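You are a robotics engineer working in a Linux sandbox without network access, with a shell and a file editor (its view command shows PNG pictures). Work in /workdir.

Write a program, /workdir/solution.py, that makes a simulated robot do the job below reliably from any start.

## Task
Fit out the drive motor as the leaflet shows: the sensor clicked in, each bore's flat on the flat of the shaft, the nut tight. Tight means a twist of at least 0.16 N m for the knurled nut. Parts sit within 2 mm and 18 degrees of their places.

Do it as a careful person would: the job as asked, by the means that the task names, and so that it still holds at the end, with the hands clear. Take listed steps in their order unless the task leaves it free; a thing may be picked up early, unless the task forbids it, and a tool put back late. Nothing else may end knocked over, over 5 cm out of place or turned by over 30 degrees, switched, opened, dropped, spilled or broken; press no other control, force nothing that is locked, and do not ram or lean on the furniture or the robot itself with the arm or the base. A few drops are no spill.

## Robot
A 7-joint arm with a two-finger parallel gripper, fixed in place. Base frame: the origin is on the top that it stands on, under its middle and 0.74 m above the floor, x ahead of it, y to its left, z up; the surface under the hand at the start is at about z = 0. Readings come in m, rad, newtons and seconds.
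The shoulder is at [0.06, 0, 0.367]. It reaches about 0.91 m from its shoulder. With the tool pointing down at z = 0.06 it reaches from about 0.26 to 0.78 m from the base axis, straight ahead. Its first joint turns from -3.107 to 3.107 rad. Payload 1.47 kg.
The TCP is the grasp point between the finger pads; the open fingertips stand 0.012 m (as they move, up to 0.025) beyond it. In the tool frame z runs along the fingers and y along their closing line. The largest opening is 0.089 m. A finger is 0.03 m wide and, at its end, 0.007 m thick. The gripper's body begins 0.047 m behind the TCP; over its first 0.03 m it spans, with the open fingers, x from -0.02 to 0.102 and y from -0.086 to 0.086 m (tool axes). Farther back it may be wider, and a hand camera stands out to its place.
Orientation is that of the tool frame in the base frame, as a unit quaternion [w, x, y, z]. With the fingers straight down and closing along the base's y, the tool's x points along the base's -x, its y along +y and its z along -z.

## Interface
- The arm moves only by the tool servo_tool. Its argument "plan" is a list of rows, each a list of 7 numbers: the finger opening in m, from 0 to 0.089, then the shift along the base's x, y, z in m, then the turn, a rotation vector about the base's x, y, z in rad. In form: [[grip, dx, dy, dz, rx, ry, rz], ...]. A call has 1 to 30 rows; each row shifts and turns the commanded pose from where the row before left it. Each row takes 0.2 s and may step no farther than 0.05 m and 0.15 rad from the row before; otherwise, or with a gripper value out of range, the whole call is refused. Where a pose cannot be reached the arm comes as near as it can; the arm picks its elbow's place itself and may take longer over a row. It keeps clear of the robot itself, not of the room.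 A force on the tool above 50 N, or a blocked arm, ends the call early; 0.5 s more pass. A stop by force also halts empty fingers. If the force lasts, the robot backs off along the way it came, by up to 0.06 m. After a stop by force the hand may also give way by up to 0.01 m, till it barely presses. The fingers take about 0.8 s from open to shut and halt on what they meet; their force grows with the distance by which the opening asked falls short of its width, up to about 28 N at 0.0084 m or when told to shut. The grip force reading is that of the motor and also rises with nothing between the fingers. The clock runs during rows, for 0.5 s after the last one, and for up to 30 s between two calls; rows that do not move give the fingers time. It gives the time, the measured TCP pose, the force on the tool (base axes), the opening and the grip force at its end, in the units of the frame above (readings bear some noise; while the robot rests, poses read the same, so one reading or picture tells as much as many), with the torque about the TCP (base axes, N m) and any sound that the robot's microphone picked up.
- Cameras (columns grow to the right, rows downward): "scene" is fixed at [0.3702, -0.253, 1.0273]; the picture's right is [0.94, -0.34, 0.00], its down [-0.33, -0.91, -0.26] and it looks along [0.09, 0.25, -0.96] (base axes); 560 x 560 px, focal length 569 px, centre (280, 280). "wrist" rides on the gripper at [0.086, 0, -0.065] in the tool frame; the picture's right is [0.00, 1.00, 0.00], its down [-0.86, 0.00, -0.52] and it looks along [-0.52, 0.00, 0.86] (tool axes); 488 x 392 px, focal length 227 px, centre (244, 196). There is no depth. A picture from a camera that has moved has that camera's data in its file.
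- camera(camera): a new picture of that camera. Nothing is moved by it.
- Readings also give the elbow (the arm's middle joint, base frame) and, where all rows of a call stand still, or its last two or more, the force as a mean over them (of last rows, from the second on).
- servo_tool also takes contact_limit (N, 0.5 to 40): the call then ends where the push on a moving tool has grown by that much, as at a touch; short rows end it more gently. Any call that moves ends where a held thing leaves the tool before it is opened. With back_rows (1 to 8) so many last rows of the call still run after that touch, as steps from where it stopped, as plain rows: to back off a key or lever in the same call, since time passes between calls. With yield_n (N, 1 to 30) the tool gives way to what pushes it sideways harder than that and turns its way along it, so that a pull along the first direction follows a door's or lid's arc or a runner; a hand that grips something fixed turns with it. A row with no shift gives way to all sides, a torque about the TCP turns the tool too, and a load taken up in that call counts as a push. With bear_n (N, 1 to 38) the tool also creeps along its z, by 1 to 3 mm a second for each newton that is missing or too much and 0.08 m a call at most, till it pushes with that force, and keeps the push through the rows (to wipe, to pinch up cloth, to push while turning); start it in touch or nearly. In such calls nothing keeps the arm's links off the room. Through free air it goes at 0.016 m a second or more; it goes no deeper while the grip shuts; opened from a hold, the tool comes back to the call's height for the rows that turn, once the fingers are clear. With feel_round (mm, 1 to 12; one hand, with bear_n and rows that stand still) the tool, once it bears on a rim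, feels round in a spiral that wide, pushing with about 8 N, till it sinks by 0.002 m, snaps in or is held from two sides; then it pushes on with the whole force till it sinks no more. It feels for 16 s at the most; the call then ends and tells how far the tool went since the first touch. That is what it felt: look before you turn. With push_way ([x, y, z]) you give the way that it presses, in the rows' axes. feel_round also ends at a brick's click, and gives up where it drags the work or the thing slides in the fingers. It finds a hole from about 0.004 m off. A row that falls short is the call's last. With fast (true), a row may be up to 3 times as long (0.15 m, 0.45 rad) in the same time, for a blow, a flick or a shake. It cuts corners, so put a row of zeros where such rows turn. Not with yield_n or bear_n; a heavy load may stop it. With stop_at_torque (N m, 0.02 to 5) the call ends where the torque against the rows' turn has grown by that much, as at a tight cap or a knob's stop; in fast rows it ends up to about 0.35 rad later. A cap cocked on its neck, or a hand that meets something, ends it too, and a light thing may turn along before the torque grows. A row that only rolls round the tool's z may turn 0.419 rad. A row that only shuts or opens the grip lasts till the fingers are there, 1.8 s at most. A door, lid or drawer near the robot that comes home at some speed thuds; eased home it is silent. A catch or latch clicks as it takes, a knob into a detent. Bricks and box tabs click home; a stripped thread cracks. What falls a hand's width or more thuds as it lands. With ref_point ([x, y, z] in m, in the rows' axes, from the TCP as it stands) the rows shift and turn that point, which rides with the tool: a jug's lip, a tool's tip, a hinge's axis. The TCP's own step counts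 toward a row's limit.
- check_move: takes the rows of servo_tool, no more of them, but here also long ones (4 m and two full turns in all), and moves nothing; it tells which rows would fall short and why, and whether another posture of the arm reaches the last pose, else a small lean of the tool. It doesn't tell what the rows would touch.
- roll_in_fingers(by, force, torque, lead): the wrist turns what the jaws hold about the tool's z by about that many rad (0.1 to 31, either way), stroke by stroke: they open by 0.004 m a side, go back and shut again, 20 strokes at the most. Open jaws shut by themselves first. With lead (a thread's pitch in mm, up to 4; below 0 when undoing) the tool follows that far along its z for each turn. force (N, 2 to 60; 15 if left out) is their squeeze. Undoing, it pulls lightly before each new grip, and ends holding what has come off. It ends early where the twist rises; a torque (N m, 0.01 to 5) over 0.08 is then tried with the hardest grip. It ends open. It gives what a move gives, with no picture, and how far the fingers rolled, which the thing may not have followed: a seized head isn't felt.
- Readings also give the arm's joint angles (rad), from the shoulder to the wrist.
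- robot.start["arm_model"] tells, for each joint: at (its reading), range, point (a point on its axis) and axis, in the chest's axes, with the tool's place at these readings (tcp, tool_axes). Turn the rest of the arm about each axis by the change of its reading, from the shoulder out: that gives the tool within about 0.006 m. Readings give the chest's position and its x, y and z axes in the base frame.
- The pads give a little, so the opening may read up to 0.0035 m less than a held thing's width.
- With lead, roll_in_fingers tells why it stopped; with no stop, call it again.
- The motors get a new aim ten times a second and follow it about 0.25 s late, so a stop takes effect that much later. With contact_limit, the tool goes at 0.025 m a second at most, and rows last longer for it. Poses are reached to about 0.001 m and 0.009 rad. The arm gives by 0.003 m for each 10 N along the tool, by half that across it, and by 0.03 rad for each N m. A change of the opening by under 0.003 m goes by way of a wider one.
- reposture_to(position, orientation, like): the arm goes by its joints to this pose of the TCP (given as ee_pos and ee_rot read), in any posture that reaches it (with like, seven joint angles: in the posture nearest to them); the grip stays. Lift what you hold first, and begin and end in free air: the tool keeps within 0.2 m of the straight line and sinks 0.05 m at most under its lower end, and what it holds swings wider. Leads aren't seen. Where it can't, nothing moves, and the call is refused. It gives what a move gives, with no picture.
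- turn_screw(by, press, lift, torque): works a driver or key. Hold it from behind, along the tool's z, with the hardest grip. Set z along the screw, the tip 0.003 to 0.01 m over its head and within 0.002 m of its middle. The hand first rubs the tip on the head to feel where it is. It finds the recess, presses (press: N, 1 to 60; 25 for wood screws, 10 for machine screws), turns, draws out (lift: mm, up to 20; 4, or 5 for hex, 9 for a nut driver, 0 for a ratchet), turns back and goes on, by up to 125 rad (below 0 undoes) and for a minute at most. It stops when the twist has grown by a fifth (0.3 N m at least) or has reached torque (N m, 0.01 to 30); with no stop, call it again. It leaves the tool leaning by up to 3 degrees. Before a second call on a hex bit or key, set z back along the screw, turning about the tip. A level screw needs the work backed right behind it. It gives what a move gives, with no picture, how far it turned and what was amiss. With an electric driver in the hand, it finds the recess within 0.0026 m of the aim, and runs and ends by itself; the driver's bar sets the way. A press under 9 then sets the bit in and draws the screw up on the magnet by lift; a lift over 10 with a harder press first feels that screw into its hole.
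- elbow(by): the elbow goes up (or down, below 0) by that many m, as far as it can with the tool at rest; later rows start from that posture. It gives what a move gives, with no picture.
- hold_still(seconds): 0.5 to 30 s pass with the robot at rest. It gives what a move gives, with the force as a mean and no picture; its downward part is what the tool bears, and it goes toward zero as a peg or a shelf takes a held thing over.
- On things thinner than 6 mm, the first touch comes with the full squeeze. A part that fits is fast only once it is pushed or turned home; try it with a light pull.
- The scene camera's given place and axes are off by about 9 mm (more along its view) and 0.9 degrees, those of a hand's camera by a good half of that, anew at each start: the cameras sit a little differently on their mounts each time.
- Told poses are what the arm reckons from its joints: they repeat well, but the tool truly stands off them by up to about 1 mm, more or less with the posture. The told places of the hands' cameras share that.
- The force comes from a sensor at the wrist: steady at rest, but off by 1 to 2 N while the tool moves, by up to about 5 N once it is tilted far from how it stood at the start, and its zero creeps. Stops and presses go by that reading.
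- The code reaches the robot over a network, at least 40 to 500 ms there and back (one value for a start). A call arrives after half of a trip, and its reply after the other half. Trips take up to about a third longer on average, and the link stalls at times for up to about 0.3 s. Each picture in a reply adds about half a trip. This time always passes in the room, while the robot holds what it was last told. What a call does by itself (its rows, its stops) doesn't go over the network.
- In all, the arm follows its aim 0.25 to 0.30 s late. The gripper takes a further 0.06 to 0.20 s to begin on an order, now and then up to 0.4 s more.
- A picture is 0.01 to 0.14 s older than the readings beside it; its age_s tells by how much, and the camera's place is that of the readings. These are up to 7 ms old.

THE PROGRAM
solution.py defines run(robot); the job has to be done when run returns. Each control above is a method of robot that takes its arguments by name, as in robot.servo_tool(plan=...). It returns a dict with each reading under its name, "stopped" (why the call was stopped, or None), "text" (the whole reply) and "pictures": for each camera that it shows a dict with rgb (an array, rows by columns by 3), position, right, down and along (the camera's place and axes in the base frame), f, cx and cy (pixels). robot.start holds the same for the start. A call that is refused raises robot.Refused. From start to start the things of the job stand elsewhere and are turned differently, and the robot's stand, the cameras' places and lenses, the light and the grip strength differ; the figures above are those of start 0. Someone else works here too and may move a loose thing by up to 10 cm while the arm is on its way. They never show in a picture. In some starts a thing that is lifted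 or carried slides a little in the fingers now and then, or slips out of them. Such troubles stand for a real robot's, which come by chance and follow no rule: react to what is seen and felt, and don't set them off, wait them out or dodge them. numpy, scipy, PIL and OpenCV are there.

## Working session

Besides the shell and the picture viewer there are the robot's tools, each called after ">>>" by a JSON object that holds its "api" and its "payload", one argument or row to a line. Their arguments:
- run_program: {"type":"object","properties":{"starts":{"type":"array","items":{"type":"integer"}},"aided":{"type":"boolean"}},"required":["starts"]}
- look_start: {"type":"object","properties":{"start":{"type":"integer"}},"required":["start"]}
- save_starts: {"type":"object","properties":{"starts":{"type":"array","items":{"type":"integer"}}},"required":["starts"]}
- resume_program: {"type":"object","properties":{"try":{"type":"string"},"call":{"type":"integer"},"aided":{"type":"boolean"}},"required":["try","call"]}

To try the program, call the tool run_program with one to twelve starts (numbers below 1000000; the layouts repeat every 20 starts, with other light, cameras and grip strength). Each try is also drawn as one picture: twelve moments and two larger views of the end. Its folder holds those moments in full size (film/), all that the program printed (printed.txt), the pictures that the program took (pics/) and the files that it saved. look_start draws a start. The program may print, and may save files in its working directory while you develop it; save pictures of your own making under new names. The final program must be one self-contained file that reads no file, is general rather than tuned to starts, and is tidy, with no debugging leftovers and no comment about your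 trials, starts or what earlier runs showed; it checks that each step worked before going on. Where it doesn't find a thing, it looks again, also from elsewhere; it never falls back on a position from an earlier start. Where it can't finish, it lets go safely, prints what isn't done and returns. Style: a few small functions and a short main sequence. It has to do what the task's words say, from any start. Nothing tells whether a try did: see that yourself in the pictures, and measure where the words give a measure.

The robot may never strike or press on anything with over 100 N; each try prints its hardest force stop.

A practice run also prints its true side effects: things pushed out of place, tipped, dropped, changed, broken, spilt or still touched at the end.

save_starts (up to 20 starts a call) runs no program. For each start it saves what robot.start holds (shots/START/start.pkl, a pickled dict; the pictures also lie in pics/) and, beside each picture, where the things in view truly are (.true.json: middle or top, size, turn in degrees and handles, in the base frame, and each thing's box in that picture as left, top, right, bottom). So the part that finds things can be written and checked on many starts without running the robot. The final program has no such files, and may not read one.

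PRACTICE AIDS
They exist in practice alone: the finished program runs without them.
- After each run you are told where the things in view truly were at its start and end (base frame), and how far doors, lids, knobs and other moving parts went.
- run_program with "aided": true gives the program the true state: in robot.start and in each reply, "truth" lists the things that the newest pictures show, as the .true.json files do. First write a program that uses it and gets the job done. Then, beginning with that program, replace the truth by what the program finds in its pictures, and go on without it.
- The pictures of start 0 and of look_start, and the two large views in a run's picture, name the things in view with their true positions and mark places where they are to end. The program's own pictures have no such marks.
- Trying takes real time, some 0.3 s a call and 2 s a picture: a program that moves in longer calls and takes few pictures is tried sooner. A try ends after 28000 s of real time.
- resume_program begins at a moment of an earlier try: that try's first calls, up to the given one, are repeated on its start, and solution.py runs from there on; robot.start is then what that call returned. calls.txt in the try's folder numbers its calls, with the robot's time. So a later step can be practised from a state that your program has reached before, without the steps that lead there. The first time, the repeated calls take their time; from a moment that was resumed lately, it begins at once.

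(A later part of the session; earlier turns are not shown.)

```bash
cd /workdir; cat dev/p2_hand.py; cat dev/dbg.py; tail -40 solution.py; cat dev/mont.py
```

```text
OPEN = 0.089
TIP = 0.025
TRAVEL_Z = 0.27
MAX_ROLL = 2.8


def bearing(point):
    return np.arctan2(point[1] - SHOULDER[1], point[0] - SHOULDER[0])


def tool_axes(yaw, lean=0.0):
    """Fingers down with the camera on the side of yaw; lean tips the fingers toward that side."""
    return rot(UP * yaw) @ rot([0, -lean, 0]) @ np.diag([1.0, -1.0, -1.0])


class Hand:
    """Moves the tool by absolute poses and keeps the last reply."""

    def __init__(self, robot):
        self.robot, self.reply, self.opening, self.mount = robot, robot.start, OPEN, np.zeros(6)
        self.take_measured()

    @property
    def position(self):
        return np.array(self.reply["ee_pos"])

    def take_measured(self):
        self.aim = self.position
        self.axes = Rotation.from_quat(np.roll(self.reply["ee_rot"], -1)).as_matrix()
        self.yaw = np.arctan2(self.axes[0, 1], -self.axes[1, 1]) * 1.0
        self.lean = np.arcsin(self.axes[2, 0])

    def rows(self, position, yaw, lean, step):
        """Rows to a pose; the hand turns the way that keeps the last joint in its range."""
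        turn = wrap(yaw - self.yaw)
        roll = np.clip(self.reply["joint angles"][6], -3, 3) + wrap(bearing(position) - bearing(self.aim)) - turn
        turn += 2 * np.pi * np.sign(roll) * (abs(roll) > 3.3)
        shift = position - self.aim
        count = int(np.ceil(max(np.linalg.norm(shift) / step, np.hypot(turn, lean - self.lean) / 0.13, 1)))
        stages = [self.axes] + [tool_axes(self.yaw + turn * k, self.lean + (lean - self.lean) * k)
                                for k in np.arange(1, count + 1) / count]
        return [[float(v) for v in (self.opening, *shift / count, *Rotation.from_matrix(b @ a.T).as_rotvec())]
                for a, b in zip(stages, stages[1:])]

    def go(self, position=None, yaw=None, lean=None, opening=None, step=0.04, rest=0, **options):
        """Move in a straight line, then rest for some rows. True if nothing stopped it."""
        position = self.aim if position is None else np.array(position, float)
        yaw, lean = self.yaw if yaw is None else yaw, self.lean if lean is None else lean
        self.opening = self.opening if opening is None else opening
        plan = self.rows(position, yaw, lean, step) + [[self.opening] + [0.0] * 6] * rest
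        for first in range(0, len(plan), 30):
            self.reply = self.robot.servo_tool(plan=plan[first:first + 30], **options)
            if self.reply["stopped"] or "out of reach" in self.reply["text"]:
                if "on the row's line" in self.reply["text"] and np.allclose(position[:2], self.aim[:2]):
                    self.aim = np.r_[self.aim[:2], self.position[2]]
                else:
                    self.take_measured()
                return False
        self.aim, self.yaw, self.lean, self.axes = position, yaw, lean, tool_axes(yaw, lean)
        return True

    def rise(self, z=TRAVEL_Z):
        return self.go([*self.aim[:2], max(z, self.aim[2])])

    def swing(self, position, yaw):
        """Go through free air to an upright pose with the elbow up."""
        like = [bearing(position), 0, 0, 2.0, 0, 1.1, wrap(bearing(position) - yaw)]
        try:
            self.reply = self.robot.reposture_to(
                position=[float(v) for v in position], like=[float(v) for v in like],
                orientation=np.roll(Rotation.from_matrix(tool_axes(yaw)).as_quat(), 1).tolist())
        except self.robot.Refused:
            return self.go(position, yaw, 0.0)
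        self.aim, self.yaw, self.lean, self.axes = np.array(position, float), yaw, 0.0, tool_axes(yaw)
        if self.reply["stopped"]:
            self.take_measured()
        return not self.reply["stopped"]

    def look(self, camera="wrist"):
        picture = self.robot.camera(camera=camera)["pictures"][camera]
        return View(picture, self.mount if camera == "wrist" else np.zeros(6))


def find_motor(hand):
    """Find the motor and, by looking at it from all sides, the hand camera's true mount."""
    hand.rise(0.40)
    views = [hand.look("scene"), hand.look()]
    for way in (0.0, -0.8, 0.8, -0.4, 0.4, None):
        guess, score = max(map(spot_motor, views), key=lambda spot: spot[1])
        log('spot', guess, score)
        if score > 0.25 and 0.2 < np.linalg.norm(guess[:2] - SHOULDER[:2]) < 0.65:
            hand.swing(guess + UP * 0.36, bearing(guess))
            hand.go(rest=1)
            guess, score = spot_motor(hand.look())
            log('spot2', guess, score)
            if score > 0.25:
                views = []
                for roll, z in ((2.2, 0.28), (0.75, 0.225), (-0.75, 0.28), (-2.2, 0.225)):
                    hand.go(guess + UP * z, bearing(guess) + roll, rest=2)
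                    views.append(hand.look())
                motor, mount, quality = fit_motor(views, guess)
                log('motor', motor, mount, quality)
                if quality > 0.5:
                    hand.mount = mount
                    return motor
                hand.rise(0.40)
        if way is not None:
            hand.swing(SHOULDER + 0.3 * heading(np.array(way)) + UP * 0.06, way + 2.6)
            views = [hand.look("scene"), hand.look()]


import pickle, sys
np.set_printoptions(precision=4, suppress=True, linewidth=200)
def log(*a): print(*a)
_N=[0]
def _look(self, camera="wrist"):
    r=self.robot.camera(camera=camera); picture=r["pictures"][camera]; _N[0]+=1
    self.truth={t['name']:t for t in r.get('truth',[])}
    tag=sys._getframe(1).f_code.co_name.strip('<>')
    pickle.dump(dict(pic=picture,mount=self.mount,truth=self.truth,tag=tag,read={k:v for k,v in self.reply.items() if k not in('pictures','text','truth')},aim=self.aim,yaw=self.yaw,lean=self.lean,part=getattr(self,'part',None)),open(f'd_{_N[0]:03d}_{camera}_{tag}.pkl','wb'))
    return View(picture, self.mount if camera == "wrist" else np.zeros(6))
Hand.look=_look
            log('spot2', guess, score)
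            if score > 0.25:
                views = []
                for roll, z in ((2.2, 0.28), (0.75, 0.225), (-0.75, 0.28), (-2.2, 0.225)):
                    hand.go(guess + UP * z, bearing(guess) + roll, rest=2)
                    views.append(hand.look())
                motor, mount, quality = fit_motor(views, guess)
                log('motor', motor, mount, quality)
                if quality > 0.5:
                    hand.mount = mount
                    return motor
                hand.rise(0.40)
        if way is not None:
            hand.swing(SHOULDER + 0.3 * heading(np.array(way)) + UP * 0.06, way + 2.6)
            views = [hand.look("scene"), hand.look()]


import pickle, sys
np.set_printoptions(precision=4, suppress=True, linewidth=200)
def log(*a): print(*a)
_N=[0]
def _look(self, camera="wrist"):
    r=self.robot.camera(camera=camera); picture=r["pictures"][camera]; _N[0]+=1
    self.truth={t['name']:t for t in r.get('truth',[])}
    tag=sys._getframe(1).f_code.co_name.strip('<>')
    pickle.dump(dict(pic=picture,mount=self.mount,truth=self.truth,tag=tag,read={k:v for k,v in self.reply.items() if k not in('pictures','text','truth')},aim=self.aim,yaw=self.yaw,lean=self.lean,part=getattr(self,'part',None)),open(f'd_{_N[0]:03d}_{camera}_{tag}.pkl','wb'))
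    return View(picture, self.mount if camera == "wrist" else np.zeros(6))
Hand.look=_look
def survey(hand, motor):
    hand.go(motor[:3]+UP*0.36)
    for roll in (-2.6,-1.57,-0.52,0.52,1.57,2.6):
        yaw=bearing(motor)+roll
        hand.go(motor[:3]+UP*0.36-0.1*heading(np.array(yaw)),yaw,rest=1); hand.look()
    hand.look('scene')
def run(robot):
    hand=Hand(robot)
    log(hand.yaw,hand.lean)
    motor=find_motor(hand)
    survey(hand,motor)
    log(hand.reply['text'])
import sys,pickle,numpy as np,cv2
def mont(ims,cols,out='/tmp/a.png'):
    h=max(i.shape[0] for i in ims); w=max(i.shape[1] for i in ims)
    rows=(len(ims)+cols-1)//cols
    W=np.zeros((rows*h,cols*w,3),np.uint8)
    for k,i in enumerate(ims):
        if i.ndim==2: i=np.dstack([i]*3)
        W[(k//cols)*h:(k//cols)*h+i.shape[0],(k%cols)*w:(k%cols)*w+i.shape[1]]=i
    cv2.imwrite(out,W[...,::-1])
def crop(im,u,v,r,s):
    M=np.array([[s,0,-(u-r)*s],[0,s,-(v-r)*s]],float)
    return cv2.warpAffine(np.asarray(im),M,(int(2*r*s),int(2*r*s)),flags=cv2.INTER_CUBIC)
if __name__=='__main__':
    cols=int(sys.argv[1]); s=float(sys.argv[2])
    ims=[]
    for f in sys.argv[3:]:
        im=np.asarray(pickle.load(open(f,'rb'))['pic']['rgb']) if f.endswith('pkl') else cv2.imread(f)[...,::-1]
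        ims.append(cv2.resize(im,None,fx=s,fy=s,interpolation=cv2.INTER_CUBIC))
    mont(ims,cols)
```

>>> {"api": "run_program", "payload": {
  "starts": [0,1,2,3],
  "aided": true
}}

```text
start 0: the program ran to its end; ended at 52 s after 28 calls; force stops 0; side effects: none; picture: runs/011_start0/film.png
truly, at the start (base frame, m): shaft spacer middle [0.337, 0.231, 0.005], turned 177.0 degrees; magnet disc middle [0.706, -0.255, 0.007], turned 103.0 degrees; cooling fan middle [0.677, -0.149, 0.01], turned 131.0 degrees; iron flywheel middle [0.252, -0.055, 0.012], turned -4.0 degrees; belt pulley middle [0.391, -0.033, 0.01], turned 117.0 degrees; thrust washer middle [0.615, -0.29, 0.014], turned -45.0 degrees; speed sensor middle [0.529, -0.218, 0.012], turned 37.0 degrees; knurled nut middle [0.513, 0.026, 0.007], turned -84.0 degrees
truly, at the end (base frame, m): magnet disc middle [0.706, -0.255, 0.007], turned 103.0 degrees; cooling fan middle [0.677, -0.149, 0.01], turned 131.0 degrees; iron flywheel middle [0.252, -0.055, 0.012], turned -4.0 degrees; belt pulley middle [0.391, -0.033, 0.01], turned 117.0 degrees; thrust washer middle [0.615, -0.29, 0.014], turned -45.0 degrees; speed sensor middle [0.529, -0.218, 0.012], turned 37.0 degrees; knurled nut middle [0.513, 0.026, 0.007], turned -84.0 degrees; motor leaflet middle [0.767, 0.076, 0.133], turned -50.0 degrees
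3.141592653589793 0.0
spot [ 0.508 -0.112  0.   ] 0.7426136136054993
spot2 [ 0.496 -0.1    0.   ] 0.4756825864315033
motor [ 0.4954 -0.098   0.      5.492 ] [-0.0024  0.0012  0.0008 -0.0034 -0.0002  0.0015] 0.8583196046128501
clock: 50.5
ee_pos: [0.5688, -0.1653, 0.3606]
ee_rot: [0.0, 0.372, 0.928, 0.0]
contact_force: [-0.2, 0.0, 0.1]
ft_torque: [0.0, -0.02, 0.0]
grip_width: 0.0889
finger_force: 0.0
joint angles: [-0.012, 0.209, -0.337, 1.696, 0.073, 1.246, -2.745]
elbow: [0.1689, -0.0191, 0.6431]
joints allow a turn about the tool's z of: [6.283, -0.349]
chest position: [-0.0, -0.0001, 0.3669]
chest axes: [[1.0, 0.0, 0.0], [0.0, 1.0, 0.0], [0.0, 0.0, 1.0]]

start 1: the program ran to its end; ended at 40 s after 28 calls; force stops 0; side effects: none; picture: runs/011_start1/film.png
truly, at the start (base frame, m): shaft spacer middle [0.316, 0.187, 0.005], turned -177.0 degrees; magnet disc middle [0.714, -0.26, 0.007], turned -168.0 degrees; cooling fan middle [0.379, -0.229, 0.01], turned 64.0 degrees; iron flywheel middle [0.333, 0.076, 0.012], turned 16.0 degrees; belt pulley middle [0.588, -0.124, 0.01], turned -98.0 degrees; thrust washer middle [0.58, -0.255, 0.014], turned -45.0 degrees; speed sensor middle [0.548, 0.029, 0.012], turned 37.0 degrees; knurled nut middle [0.653, -0.045, 0.007], turned -41.0 degrees
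truly, at the end (base frame, m): magnet disc middle [0.714, -0.26, 0.007], turned -168.0 degrees; cooling fan middle [0.379, -0.229, 0.01], turned 64.0 degrees; belt pulley middle [0.588, -0.124, 0.01], turned -98.0 degrees; thrust washer middle [0.58, -0.255, 0.014], turned -45.0 degrees; speed sensor middle [0.548, 0.029, 0.012], turned 37.0 degrees; knurled nut middle [0.653, -0.045, 0.007], turned -41.0 degrees; motor leaflet middle [0.621, 0.209, 0.133], turned -45.0 degrees
3.1415906535897933 0.001999997333335734
spot [ 0.468 -0.044  0.   ] 0.6969484090805054
spot2 [ 0.468 -0.06   0.   ] 0.528357744216919
motor [ 0.4586 -0.063   0.      5.4994] [-0.016   0.0002 -0.001   0.0028  0.0029  0.0055] 0.8398692810457516
clock: 39.5
ee_pos: [0.5349, -0.1256, 0.3598]
ee_rot: [-0.002, 0.342, 0.94, 0.001]
contact_force: [-0.2, 0.2, -0.1]
ft_torque: [-0.06, -0.04, -0.01]
grip_width: 0.0887
finger_force: 0.0
joint angles: [0.658, 0.094, -0.953, 1.88, 0.084, 1.213, -2.765]
elbow: [0.1321, 0.002, 0.6559]
joints allow a turn about the tool's z of: [6.283, -0.175]
chest position: [0.0001, 0.0002, 0.3669]
chest axes: [[1.0, 0.0, 0.0], [0.0, 1.0, 0.0], [0.0, 0.0, 1.0]]

start 2: the program ran to its end; ended at 40 s after 28 calls; force stops 0; side effects: none; picture: runs/011_start2/film.png
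truly, at the start (base frame, m): shaft spacer middle [0.342, -0.328, 0.005], turned -87.0 degrees; magnet disc middle [0.47, -0.074, 0.007], turned 10.0 degrees; cooling fan middle [0.689, -0.369, 0.01], turned 12.0 degrees; iron flywheel middle [0.27, -0.254, 0.012], turned 20.0 degrees; belt pulley middle [0.258, -0.103, 0.01], turned -17.0 degrees; thrust washer middle [0.509, -0.325, 0.014], turned -45.0 degrees; speed sensor middle [0.362, -0.288, 0.012], turned -151.0 degrees; knurled nut middle [0.211, -0.002, 0.007], turned -31.0 degrees; motor leaflet middle [0.537, 0.069, 0.133], turned -43.0 degrees
truly, at the end (base frame, m): shaft spacer middle [0.342, -0.328, 0.005], turned -87.0 degrees; magnet disc middle [0.47, -0.074, 0.007], turned 10.0 degrees; cooling fan middle [0.689, -0.369, 0.01], turned 12.0 degrees; iron flywheel middle [0.27, -0.254, 0.012], turned 20.0 degrees; belt pulley middle [0.258, -0.103, 0.01], turned -17.0 degrees; thrust washer middle [0.509, -0.325, 0.014], turned -45.0 degrees; speed sensor middle [0.362, -0.288, 0.012], turned -151.0 degrees; knurled nut middle [0.211, -0.002, 0.007], turned -31.0 degrees; motor leaflet middle [0.537, 0.069, 0.133], turned -43.0 degrees
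3.141592653589793 0.0
spot [ 0.392 -0.128  0.   ] 0.7498494386672974
spot2 [ 0.384 -0.14   0.   ] 0.5698320865631104
motor [ 0.389  -0.1353  0.      5.5072] [ 0.0056 -0.0093 -0.0069 -0.0002  0.0015  0.0007] 0.7983606557377049
clock: 39.4
ee_pos: [0.4498, -0.2149, 0.3603]
ee_rot: [-0.002, 0.448, 0.894, -0.001]
contact_force: [-0.4, 0.2, -0.5]
ft_torque: [-0.03, -0.07, -0.01]
grip_width: 0.0888
finger_force: 0.1
joint angles: [0.695, -0.239, -1.105, 2.047, -0.23, 1.215, -2.531]
elbow: [0.0541, -0.066, 0.657]
joints allow a turn about the tool's z of: [5.585, -1.222]
chest position: [-0.0, -0.0, 0.3671]
chest axes: [[1.0, 0.0, 0.0], [0.0, 1.0, 0.0], [0.0, 0.0, 1.0]]

start 3: the program ran to its end; ended at 37 s after 28 calls; force stops 0; side effects: none; picture: runs/011_start3/film.png
truly, at the start (base frame, m): shaft spacer middle [0.195, -0.103, 0.005], turned -77.0 degrees; magnet disc middle [0.392, -0.575, 0.007], turned 106.0 degrees; cooling fan middle [0.42, -0.268, 0.01], turned -172.0 degrees; iron flywheel middle [0.145, -0.317, 0.012], turned -103.0 degrees; belt pulley middle [0.388, -0.104, 0.01], turned 124.0 degrees; thrust washer middle [0.23, -0.54, 0.014], turned -90.0 degrees; speed sensor middle [0.309, -0.186, 0.012], turned -60.0 degrees; knurled nut middle [0.212, -0.204, 0.007], turned -69.0 degrees
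truly, at the end (base frame, m): shaft spacer middle [0.195, -0.103, 0.005], turned -77.0 degrees; magnet disc middle [0.392, -0.575, 0.007], turned 106.0 degrees; cooling fan middle [0.42, -0.268, 0.01], turned -172.0 degrees; iron flywheel middle [0.145, -0.317, 0.012], turned -103.0 degrees; thrust washer middle [0.23, -0.54, 0.014], turned -90.0 degrees; knurled nut middle [0.212, -0.204, 0.007], turned -69.0 degrees; motor leaflet middle [0.606, -0.402, 0.133], turned -91.0 degrees
3.141592653589793 0.0
spot [ 0.288 -0.312  0.   ] 0.7376028895378113
spot2 [ 0.28  -0.312  0.   ] 0.5436408519744873
motor [ 0.281  -0.3197  0.      4.7093] [ 0.0069 -0.0032 -0.0002  0.0044 -0.0008  0.0079] 0.8649093904448105
clock: 37.1
ee_pos: [0.2871, -0.4202, 0.3593]
ee_rot: [-0.001, 0.684, 0.73, 0.001]
contact_force: [-0.1, 0.0, -0.1]
ft_torque: [0.0, -0.01, 0.01]
grip_width: 0.0888
finger_force: 0.0
joint angles: [-0.065, 0.019, -1.018, 1.934, 0.017, 1.201, -2.724]
elbow: [0.0902, -0.047, 0.6589]
joints allow a turn about the tool's z of: [5.76, -0.349]
chest position: [-0.0, 0.0001, 0.367]
chest axes: [[1.0, 0.0, 0.0], [0.0, 1.0, 0.0], [0.0, 0.0, 1.0]]
```

>>> {"api": "run_program", "payload": {
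  "starts": [24,25,26,27,28,29,30,31,32,33,34],
  "aided": true
}}

```text
start 24: the program ran to its end; ended at 47 s after 28 calls; force stops 0; side effects: none; picture: runs/012_start24/film.png
truly, at the start (base frame, m): shaft spacer middle [0.595, -0.111, 0.005], turned -158.0 degrees; magnet disc middle [0.587, 0.025, 0.007], turned -48.0 degrees; cooling fan middle [0.657, -0.157, 0.01], turned -139.0 degrees; iron flywheel middle [0.23, 0.01, 0.012], turned -24.0 degrees; belt pulley middle [0.255, 0.216, 0.01], turned 160.0 degrees; thrust washer middle [0.58, -0.255, 0.014], turned -45.0 degrees; speed sensor middle [0.575, -0.032, 0.012], turned -58.0 degrees; knurled nut middle [0.384, 0.038, 0.007], turned -90.0 degrees; motor leaflet middle [0.643, 0.205, 0.133], turned -42.0 degrees
truly, at the end (base frame, m): shaft spacer middle [0.595, -0.111, 0.005], turned -158.0 degrees; magnet disc middle [0.587, 0.025, 0.007], turned -48.0 degrees; cooling fan middle [0.657, -0.157, 0.01], turned -139.0 degrees; iron flywheel middle [0.23, 0.01, 0.012], turned -24.0 degrees; belt pulley middle [0.255, 0.216, 0.01], turned 160.0 degrees; thrust washer middle [0.58, -0.255, 0.014], turned -45.0 degrees; speed sensor middle [0.575, -0.032, 0.012], turned -58.0 degrees; knurled nut middle [0.384, 0.038, 0.007], turned -90.0 degrees; motor leaflet middle [0.643, 0.205, 0.133], turned -42.0 degrees
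3.141592653589793 0.0
spot [ 0.46  -0.048  0.   ] 0.6025981903076172
spot2 [ 0.456 -0.064  0.   ] 0.5069764852523804
motor [ 0.4591 -0.0643 -0.      5.4931] [ 0.0098  0.0025  0.0044 -0.0005  0.0059 -0.0045] 0.87893864013267
clock: 46.2
ee_pos: [0.536, -0.1286, 0.3598]
ee_rot: [-0.001, 0.341, 0.94, -0.001]
contact_force: [0.2, -0.1, 0.3]
ft_torque: [0.02, 0.03, -0.01]
grip_width: 0.0888
finger_force: 0.1
joint angles: [0.511, 0.086, -0.805, 1.874, 0.065, 1.211, -2.759]
elbow: [0.132, -0.003, 0.6559]
joints allow a turn about the tool's z of: [6.283, -0.175]
chest position: [-0.0001, 0.0, 0.3668]
chest axes: [[1.0, 0.0, 0.0], [0.0, 1.0, 0.0], [0.0, 0.0, 1.0]]

start 25: the program ran to its end; ended at 37 s after 28 calls; force stops 0; side effects: none; picture: runs/012_start25/film.png
truly, at the start (base frame, m): shaft spacer middle [0.113, 0.477, 0.005], turned -30.0 degrees; magnet disc middle [0.487, 0.128, 0.007], turned -144.0 degrees; cooling fan middle [0.495, 0.422, 0.01], turned -172.0 degrees; iron flywheel middle [0.154, 0.286, 0.012], turned 24.0 degrees; belt pulley middle [0.255, 0.423, 0.01], turned 74.0 degrees; thrust washer middle [0.64, 0.23, 0.014], turned 0.0 degrees; speed sensor middle [0.522, 0.266, 0.012], turned -102.0 degrees; knurled nut middle [0.404, 0.133, 0.007], turned 101.0 degrees; motor leaflet middle [0.377, 0.597, 0.133], turned 3.0 degrees
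truly, at the end (base frame, m): magnet disc middle [0.487, 0.128, 0.007], turned -144.0 degrees; cooling fan middle [0.495, 0.422, 0.01], turned -172.0 degrees; belt pulley middle [0.255, 0.423, 0.01], turned 74.0 degrees; thrust washer middle [0.64, 0.23, 0.014], turned 0.0 degrees; speed sensor middle [0.522, 0.266, 0.012], turned -102.0 degrees; knurled nut middle [0.404, 0.133, 0.007], turned 101.0 degrees; motor leaflet middle [0.377, 0.597, 0.133], turned 3.0 degrees
3.141592653589793 0.0
spot [0.416 0.3   0.   ] 0.8213294148445129
spot2 [0.412 0.284 0.   ] 0.5194238424301147
motor [ 0.4191  0.2795 -0.      0.0011] [-0.0009  0.0109  0.0038  0.0015 -0.0026 -0.0023] 0.8524590163934426
clock: 36.5
ee_pos: [0.5177, 0.2932, 0.3592]
ee_rot: [-0.001, -0.059, 0.998, -0.003]
contact_force: [-0.3, -0.3, 0.1]
ft_torque: [0.04, -0.04, 0.01]
grip_width: 0.0888
finger_force: 0.1
joint angles: [1.065, 0.271, -0.567, 1.653, 0.148, 1.267, -2.791]
elbow: [0.143, 0.092, 0.6369]
joints allow a turn about the tool's z of: [6.283, -0.175]
chest position: [0.0001, -0.0, 0.3668]
chest axes: [[1.0, 0.0, 0.0], [0.0, 1.0, 0.0], [0.0, 0.0, 1.0]]

start 26: the program ran to its end; ended at 43 s after 28 calls; force stops 0; side effects: none; picture: runs/012_start26/film.png
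truly, at the start (base frame, m): shaft spacer middle [0.427, 0.08, 0.005], turned -110.0 degrees; magnet disc middle [0.522, -0.363, 0.007], turned -147.0 degrees; cooling fan middle [0.628, -0.209, 0.01], turned -3.0 degrees; iron flywheel middle [0.304, -0.239, 0.012], turned -7.0 degrees; belt pulley middle [0.244, 0.147, 0.01], turned -56.0 degrees; thrust washer middle [0.58, -0.325, 0.014], turned -45.0 degrees; speed sensor middle [0.479, -0.273, 0.012], turned -13.0 degrees; knurled nut middle [0.471, 0.057, 0.007], turned 39.0 degrees; motor leaflet middle [0.585, 0.144, 0.133], turned -41.0 degrees
truly, at the end (base frame, m): shaft spacer middle [0.427, 0.08, 0.005], turned -110.0 degrees; magnet disc middle [0.522, -0.363, 0.007], turned -147.0 degrees; cooling fan middle [0.628, -0.209, 0.01], turned -3.0 degrees; iron flywheel middle [0.304, -0.239, 0.012], turned -7.0 degrees; belt pulley middle [0.244, 0.147, 0.01], turned -56.0 degrees; thrust washer middle [0.58, -0.325, 0.014], turned -45.0 degrees; speed sensor middle [0.479, -0.273, 0.012], turned -13.0 degrees; knurled nut middle [0.471, 0.057, 0.007], turned 39.0 degrees
3.141592653589793 0.0
spot [ 0.46  -0.128  0.   ] 0.6424412727355957
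spot2 [ 0.456 -0.128  0.   ] 0.5693050622940063
motor [ 0.4591 -0.1349  0.      5.507 ] [-0.0084 -0.001   0.001   0.0051 -0.0058  0.0058] 0.8494271685761048
clock: 42.1
ee_pos: [0.5244, -0.2119, 0.3594]
ee_rot: [-0.002, 0.421, 0.907, -0.001]
contact_force: [0.3, 0.0, 0.2]
ft_torque: [0.0, 0.04, 0.02]
grip_width: 0.0888
finger_force: 0.0
joint angles: [0.208, 0.15, -0.679, 1.803, 0.098, 1.227, -2.773]
elbow: [0.1493, -0.0149, 0.651]
joints allow a turn about the tool's z of: [6.283, -0.175]
chest position: [0.0002, 0.0001, 0.3671]
chest axes: [[1.0, 0.0, 0.0], [0.0, 1.0, 0.0], [0.0, 0.0, 1.0]]

start 27: the program ran to its end; ended at 38 s after 28 calls; force stops 0; side effects: none; picture: runs/012_start27/film.png
truly, at the start (base frame, m): shaft spacer middle [0.27, 0.331, 0.005], turned -105.0 degrees; magnet disc middle [0.618, 0.291, 0.007], turned -99.0 degrees; cooling fan middle [0.406, 0.469, 0.01], turned 175.0 degrees; iron flywheel middle [0.291, 0.065, 0.012], turned 77.0 degrees; belt pulley middle [0.442, 0.179, 0.01], turned 103.0 degrees; thrust washer middle [0.573, 0.403, 0.014], turned 45.0 degrees; speed sensor middle [0.342, 0.402, 0.012], turned 48.0 degrees; knurled nut middle [0.21, 0.231, 0.007], turned 25.0 degrees
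truly, at the end (base frame, m): magnet disc middle [0.618, 0.291, 0.007], turned -99.0 degrees; cooling fan middle [0.406, 0.469, 0.01], turned 175.0 degrees; iron flywheel middle [0.291, 0.065, 0.012], turned 77.0 degrees; belt pulley middle [0.442, 0.179, 0.01], turned 103.0 degrees; thrust washer middle [0.573, 0.403, 0.014], turned 45.0 degrees; speed sensor middle [0.342, 0.402, 0.012], turned 48.0 degrees; knurled nut middle [0.21, 0.231, 0.007], turned 25.0 degrees
3.141592653589793 0.0
spot [0.348 0.296 0.   ] 0.5805979371070862
spot2 [0.384 0.28  0.   ] 0.580807089805603
motor [0.3813 0.2827 0.     0.7754] [-0.01   -0.0046 -0.0036  0.0009 -0.0013  0.0037] 0.8317307692307693
clock: 37.5
ee_pos: [0.4797, 0.3015, 0.3599]
ee_rot: [-0.001, -0.091, 0.996, -0.002]
contact_force: [0.2, 0.2, -0.2]
ft_torque: [-0.03, 0.03, -0.01]
grip_width: 0.0888
finger_force: 0.2
joint angles: [1.293, 0.183, -0.728, 1.773, 0.127, 1.236, -2.793]
elbow: [0.1191, 0.0792, 0.6479]
joints allow a turn about the tool's z of: [6.283, -0.175]
chest position: [0.0, -0.0001, 0.3671]
chest axes: [[1.0, 0.0, 0.0], [0.0, 1.0, 0.0], [0.0, 0.0, 1.0]]

start 28: the program ran to its end; ended at 46 s after 28 calls; force stops 0; side effects: none; picture: runs/012_start28/film.png
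truly, at the start (base frame, m): shaft spacer middle [0.538, 0.098, 0.005], turned 35.0 degrees; magnet disc middle [0.656, -0.373, 0.007], turned -8.0 degrees; cooling fan middle [0.741, -0.139, 0.01], turned 108.0 degrees; iron flywheel middle [0.352, 0.23, 0.012], turned 166.0 degrees; belt pulley middle [0.367, -0.127, 0.01], turned -155.0 degrees; thrust washer middle [0.615, -0.29, 0.014], turned -45.0 degrees; speed sensor middle [0.39, 0.007, 0.012], turned 70.0 degrees; knurled nut middle [0.317, 0.027, 0.007], turned -25.0 degrees; motor leaflet middle [0.647, 0.196, 0.133], turned -43.0 degrees
truly, at the end (base frame, m): magnet disc middle [0.656, -0.373, 0.007], turned -8.0 degrees; cooling fan middle [0.741, -0.139, 0.01], turned 108.0 degrees; belt pulley middle [0.367, -0.127, 0.01], turned -155.0 degrees; thrust washer middle [0.615, -0.29, 0.014], turned -45.0 degrees; speed sensor middle [0.39, 0.007, 0.012], turned 70.0 degrees; knurled nut middle [0.317, 0.027, 0.007], turned -25.0 degrees
3.141592653589793 0.0
spot [ 0.492 -0.096  0.   ] 0.5691627860069275
spot2 [ 0.496 -0.104  0.   ] 0.5281904935836792
motor [ 0.4954 -0.0998 -0.      5.4905] [-0.0017 -0.0035 -0.0047 -0.002   0.0007 -0.0027] 0.8616144975288303
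clock: 44.9
ee_pos: [0.5666, -0.1691, 0.3596]
ee_rot: [-0.002, 0.375, 0.927, 0.0]
contact_force: [0.0, -0.1, -0.4]
ft_torque: [0.01, 0.0, -0.01]
grip_width: 0.0887
finger_force: 0.0
joint angles: [0.206, 0.236, -0.593, 1.698, 0.138, 1.253, -2.791]
elbow: [0.1741, -0.0059, 0.6421]
joints allow a turn about the tool's z of: [6.283, -0.175]
chest position: [-0.0, 0.0001, 0.3671]
chest axes: [[1.0, 0.0, 0.0], [0.0, 1.0, 0.0], [0.0, 0.0, 1.0]]

start 29: the program ran to its end; ended at 39 s after 28 calls; force stops 0; side effects: none; picture: runs/012_start29/film.png
truly, at the start (base frame, m): shaft spacer middle [0.254, -0.091, 0.005], turned 27.0 degrees; magnet disc middle [0.497, -0.16, 0.007], turned 153.0 degrees; cooling fan middle [0.718, -0.283, 0.01], turned -179.0 degrees; iron flywheel middle [0.42, 0.13, 0.012], turned 136.0 degrees; belt pulley middle [0.274, 0.02, 0.01], turned -154.0 degrees; thrust washer middle [0.544, -0.219, 0.014], turned -45.0 degrees; speed sensor middle [0.326, 0.079, 0.012], turned 121.0 degrees; knurled nut middle [0.319, -0.066, 0.007], turned -160.0 degrees; motor leaflet middle [0.581, 0.274, 0.133], turned -43.0 degrees
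truly, at the end (base frame, m): magnet disc middle [0.497, -0.16, 0.007], turned 153.0 degrees; cooling fan middle [0.718, -0.283, 0.01], turned -179.0 degrees; iron flywheel middle [0.42, 0.13, 0.012], turned 136.0 degrees; thrust washer middle [0.544, -0.219, 0.014], turned -45.0 degrees; speed sensor middle [0.326, 0.079, 0.012], turned 121.0 degrees; knurled nut middle [0.319, -0.066, 0.007], turned -160.0 degrees
3.141592653589793 -0.001999999333333733
spot [ 0.432 -0.028  0.   ] 0.7075888514518738
spot2 [ 0.42  -0.032  0.   ] 0.49997490644454956
motor [ 0.4248 -0.0285 -0.      5.5045] [ 0.0022 -0.0037 -0.0006 -0.0006 -0.0035 -0.0046] 0.8951747088186356
clock: 39.0
ee_pos: [0.5073, -0.0855, 0.3599]
ee_rot: [-0.001, 0.305, 0.952, -0.002]
contact_force: [0.0, 0.1, 0.0]
ft_torque: [-0.03, -0.01, -0.01]
grip_width: 0.0888
finger_force: 0.0
joint angles: [0.836, -0.12, -0.981, 2.018, -0.112, 1.194, -2.623]
elbow: [0.0879, -0.0341, 0.661]
joints allow a turn about the tool's z of: [5.585, -1.047]
chest position: [-0.0001, 0.0, 0.367]
chest axes: [[1.0, 0.0, 0.0], [0.0, 1.0, 0.0], [0.0, 0.0, 1.0]]

start 30: the program ran to its end; ended at 38 s after 28 calls; force stops 0; side effects: none; picture: runs/012_start30/film.png
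truly, at the start (base frame, m): shaft spacer middle [0.435, -0.029, 0.005], turned -6.0 degrees; magnet disc middle [0.67, -0.314, 0.007], turned -112.0 degrees; cooling fan middle [0.514, -0.481, 0.01], turned 77.0 degrees; iron flywheel middle [0.28, -0.02, 0.012], turned -35.0 degrees; belt pulley middle [0.403, 0.033, 0.01], turned -53.0 degrees; thrust washer middle [0.58, -0.396, 0.014], turned -45.0 degrees; speed sensor middle [0.564, -0.304, 0.012], turned 99.0 degrees; knurled nut middle [0.284, -0.148, 0.007], turned -103.0 degrees; motor leaflet middle [0.618, 0.065, 0.133], turned -50.0 degrees
truly, at the end (base frame, m): shaft spacer middle [0.435, -0.029, 0.005], turned -6.0 degrees; magnet disc middle [0.67, -0.314, 0.007], turned -112.0 degrees; cooling fan middle [0.514, -0.481, 0.01], turned 77.0 degrees; iron flywheel middle [0.28, -0.02, 0.012], turned -35.0 degrees; belt pulley middle [0.403, 0.033, 0.01], turned -53.0 degrees; thrust washer middle [0.58, -0.396, 0.014], turned -45.0 degrees; speed sensor middle [0.564, -0.304, 0.012], turned 99.0 degrees; knurled nut middle [0.284, -0.148, 0.007], turned -103.0 degrees
3.141592653589793 -0.001999999333333733
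spot [ 0.464 -0.208  0.   ] 0.6949408054351807
spot2 [ 0.456 -0.196  0.   ] 0.5848724842071533
motor [ 0.4586 -0.2058 -0.      5.5055] [ 0.0012  0.0022  0.0012  0.0049 -0.0006 -0.0079] 0.8281505728314239
clock: 37.5
ee_pos: [0.5126, -0.2898, 0.3606]
ee_rot: [-0.002, 0.486, 0.874, -0.001]
contact_force: [-0.1, -0.1, 0.3]
ft_torque: [0.01, -0.01, 0.0]
grip_width: 0.0887
finger_force: 0.1
joint angles: [-0.077, 0.244, -0.557, 1.681, 0.131, 1.258, -2.789]
elbow: [0.1708, -0.0359, 0.641]
joints allow a turn about the tool's z of: [6.283, -0.175]
chest position: [-0.0, -0.0, 0.3671]
chest axes: [[1.0, 0.0, 0.0], [0.0, 1.0, 0.0], [0.0, 0.0, 1.0]]

start 31: the program ran to its end; ended at 40 s after 28 calls; force stops 0; side effects: none; picture: runs/012_start31/film.png
truly, at the start (base frame, m): shaft spacer middle [0.321, 0.445, 0.005], turned -150.0 degrees; magnet disc middle [0.305, 0.653, 0.007], turned 120.0 degrees; cooling fan middle [0.385, 0.372, 0.01], turned 117.0 degrees; iron flywheel middle [0.161, 0.272, 0.012], turned 75.0 degrees; belt pulley middle [0.025, 0.395, 0.01], turned 19.0 degrees; thrust washer middle [0.361, 0.615, 0.014], turned 45.0 degrees; speed sensor middle [0.255, 0.445, 0.012], turned 81.0 degrees; knurled nut middle [0.023, 0.516, 0.007], turned -178.0 degrees; motor leaflet middle [-0.05, 0.703, 0.133], turned 38.0 degrees
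truly, at the end (base frame, m): shaft spacer middle [0.321, 0.445, 0.005], turned -150.0 degrees; magnet disc middle [0.305, 0.653, 0.007], turned 120.0 degrees; cooling fan middle [0.385, 0.372, 0.01], turned 117.0 degrees; iron flywheel middle [0.161, 0.272, 0.012], turned 75.0 degrees; belt pulley middle [0.025, 0.395, 0.01], turned 19.0 degrees; thrust washer middle [0.361, 0.615, 0.014], turned 45.0 degrees; speed sensor middle [0.255, 0.445, 0.012], turned 81.0 degrees; knurled nut middle [0.023, 0.516, 0.007], turned -178.0 degrees; motor leaflet middle [-0.05, 0.703, 0.133], turned 38.0 degrees
3.141592653589793 0.0
spot [0.176 0.5   0.   ] 0.6049990057945251
spot2 [0.168 0.492 0.   ] 0.5587231516838074
motor [ 0.169   0.4962 -0.      0.7856] [ 0.0052  0.0009  0.     -0.0007 -0.0005 -0.0027] 0.8620689655172413
clock: 39.1
ee_pos: [0.2383, 0.5694, 0.3598]
ee_rot: [-0.002, -0.396, 0.918, -0.001]
contact_force: [-0.1, -0.4, 0.0]
ft_torque: [0.04, -0.01, 0.0]
grip_width: 0.0889
finger_force: 0.0
joint angles: [1.429, 0.44, -0.216, 1.374, 0.094, 1.342, -2.745]
elbow: [0.095, 0.168, 0.6101]
joints allow a turn about the tool's z of: [6.283, -0.349]
chest position: [-0.0, -0.0001, 0.367]
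chest axes: [[1.0, 0.0, 0.0], [0.0, 1.0, 0.0], [0.0, 0.0, 1.0]]

start 32: the program ran to its end; ended at 41 s after 28 calls; force stops 0; side effects: none; picture: runs/012_start32/film.png
truly, at the start (base frame, m): shaft spacer middle [0.373, 0.188, 0.005], turned 146.0 degrees; magnet disc middle [0.67, -0.351, 0.007], turned 120.0 degrees; cooling fan middle [0.699, -0.157, 0.01], turned -65.0 degrees; iron flywheel middle [0.299, 0.258, 0.012], turned 15.0 degrees; belt pulley middle [0.332, 0.114, 0.01], turned -109.0 degrees; thrust washer middle [0.58, -0.255, 0.014], turned -45.0 degrees; speed sensor middle [0.378, -0.216, 0.012], turned 119.0 degrees; knurled nut middle [0.636, -0.081, 0.007], turned 60.0 degrees; motor leaflet middle [0.685, 0.145, 0.133], turned -40.0 degrees
truly, at the end (base frame, m): magnet disc middle [0.67, -0.351, 0.007], turned 120.0 degrees; cooling fan middle [0.699, -0.157, 0.01], turned -65.0 degrees; belt pulley middle [0.332, 0.114, 0.01], turned -109.0 degrees; thrust washer middle [0.58, -0.255, 0.014], turned -45.0 degrees; speed sensor middle [0.378, -0.216, 0.012], turned 119.0 degrees; knurled nut middle [0.636, -0.081, 0.007], turned 60.0 degrees; motor leaflet middle [0.685, 0.145, 0.133], turned -40.0 degrees
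3.141592653589793 0.0
spot [ 0.464 -0.064  0.   ] 0.6186006665229797
spot2 [ 0.464 -0.06   0.   ] 0.4739510118961334
motor [ 0.459  -0.064   0.      5.4892] [-0.0009 -0.0025 -0.001   0.0029  0.0031  0.0028] 0.8470394736842105
clock: 40.1
ee_pos: [0.5344, -0.1288, 0.36]
ee_rot: [0.0, 0.342, 0.94, -0.001]
contact_force: [-0.2, -0.1, 0.2]
ft_torque: [0.01, -0.02, 0.0]
grip_width: 0.0888
finger_force: 0.0
joint angles: [0.555, 0.079, -0.846, 1.883, 0.059, 1.206, -2.754]
elbow: [0.1302, -0.0031, 0.6559]
joints allow a turn about the tool's z of: [6.283, -0.175]
chest position: [0.0001, 0.0001, 0.3671]
chest axes: [[1.0, 0.0, 0.0], [0.0, 1.0, 0.0], [0.0, 0.0, 1.0]]

start 33: the program ran to its end; ended at 46 s after 28 calls; force stops 0; side effects: none; picture: runs/012_start33/film.png
truly, at the start (base frame, m): shaft spacer middle [0.634, -0.148, 0.005], turned -24.0 degrees; magnet disc middle [0.701, -0.308, 0.007], turned 148.0 degrees; cooling fan middle [0.714, -0.115, 0.01], turned -131.0 degrees; iron flywheel middle [0.407, 0.04, 0.012], turned 140.0 degrees; belt pulley middle [0.346, -0.171, 0.01], turned 79.0 degrees; thrust washer middle [0.615, -0.29, 0.014], turned -45.0 degrees; speed sensor middle [0.527, -0.262, 0.012], turned -173.0 degrees; knurled nut middle [0.311, 0.086, 0.007], turned -96.0 degrees
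truly, at the end (base frame, m): shaft spacer middle [0.634, -0.148, 0.005], turned -24.0 degrees; magnet disc middle [0.701, -0.308, 0.007], turned 148.0 degrees; cooling fan middle [0.714, -0.115, 0.01], turned -131.0 degrees; belt pulley middle [0.346, -0.171, 0.01], turned 79.0 degrees; thrust washer middle [0.615, -0.29, 0.014], turned -45.0 degrees; speed sensor middle [0.527, -0.262, 0.012], turned -173.0 degrees; motor leaflet middle [0.767, 0.088, 0.133], turned -49.0 degrees
-3.137592662923078 0.001999991333365734
spot [ 0.512 -0.108  0.   ] 0.7788094878196716
spot2 [ 0.496 -0.096  0.   ] 0.5332764387130737
motor [ 0.4934 -0.099   0.      5.4968] [-0.0068  0.0033  0.0044  0.0006  0.001   0.0092] 0.8527004909983633
clock: 45.1
ee_pos: [0.5655, -0.168, 0.3608]
ee_rot: [-0.001, 0.373, 0.928, 0.0]
contact_force: [0.0, -0.1, 0.2]
ft_torque: [0.02, 0.0, 0.01]
grip_width: 0.0888
finger_force: 0.2
joint angles: [-0.009, 0.204, -0.347, 1.703, 0.073, 1.248, -2.749]
elbow: [0.1681, -0.0189, 0.644]
joints allow a turn about the tool's z of: [6.283, -0.349]
chest position: [-0.0001, 0.0001, 0.367]
chest axes: [[1.0, 0.0, 0.0], [0.0, 1.0, 0.0], [0.0, 0.0, 1.0]]

start 34: the program ran to its end; ended at 43 s after 28 calls; force stops 0; side effects: none; picture: runs/012_start34/film.png
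truly, at the start (base frame, m): shaft spacer middle [0.232, 0.662, 0.005], turned -130.0 degrees; magnet disc middle [0.299, 0.169, 0.007], turned 85.0 degrees; cooling fan middle [0.111, 0.349, 0.01], turned -98.0 degrees; iron flywheel middle [0.388, 0.677, 0.012], turned -17.0 degrees; belt pulley middle [0.389, 0.278, 0.01], turned 95.0 degrees; thrust washer middle [0.23, 0.16, 0.014], turned -90.0 degrees; speed sensor middle [0.424, 0.456, 0.012], turned 52.0 degrees; knurled nut middle [0.331, 0.521, 0.007], turned 105.0 degrees; motor leaflet middle [0.606, 0.355, 0.133], turned -90.0 degrees
truly, at the end (base frame, m): shaft spacer middle [0.232, 0.662, 0.005], turned -130.0 degrees; magnet disc middle [0.299, 0.169, 0.007], turned 85.0 degrees; cooling fan middle [0.111, 0.349, 0.01], turned -98.0 degrees; iron flywheel middle [0.388, 0.677, 0.012], turned -17.0 degrees; belt pulley middle [0.389, 0.278, 0.01], turned 95.0 degrees; thrust washer middle [0.23, 0.16, 0.014], turned -90.0 degrees; speed sensor middle [0.424, 0.456, 0.012], turned 52.0 degrees; knurled nut middle [0.331, 0.521, 0.007], turned 105.0 degrees; motor leaflet middle [0.606, 0.355, 0.133], turned -90.0 degrees
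3.141592653589793 0.0
spot [0.28  0.376 0.   ] 0.6833718419075012
spot2 [0.288 0.384 0.   ] 0.6161413192749023
motor [ 0.2816  0.38   -0.      4.714 ] [-0.008  -0.0013  0.0026 -0.0034  0.0049 -0.0017] 0.81438127090301
clock: 42.4
ee_pos: [0.3706, 0.4292, 0.3593]
ee_rot: [-0.001, -0.247, 0.969, -0.003]
contact_force: [-0.1, 0.0, 0.2]
ft_torque: [0.0, -0.03, 0.0]
grip_width: 0.0888
finger_force: 0.1
joint angles: [1.386, 0.208, -0.489, 1.717, 0.099, 1.246, -2.766]
elbow: [0.1041, 0.1, 0.644]
joints allow a turn about the tool's z of: [6.283, -0.175]
chest position: [0.0001, -0.0, 0.3669]
chest axes: [[1.0, 0.0, 0.0], [0.0, 1.0, 0.0], [0.0, 0.0, 1.0]]
```

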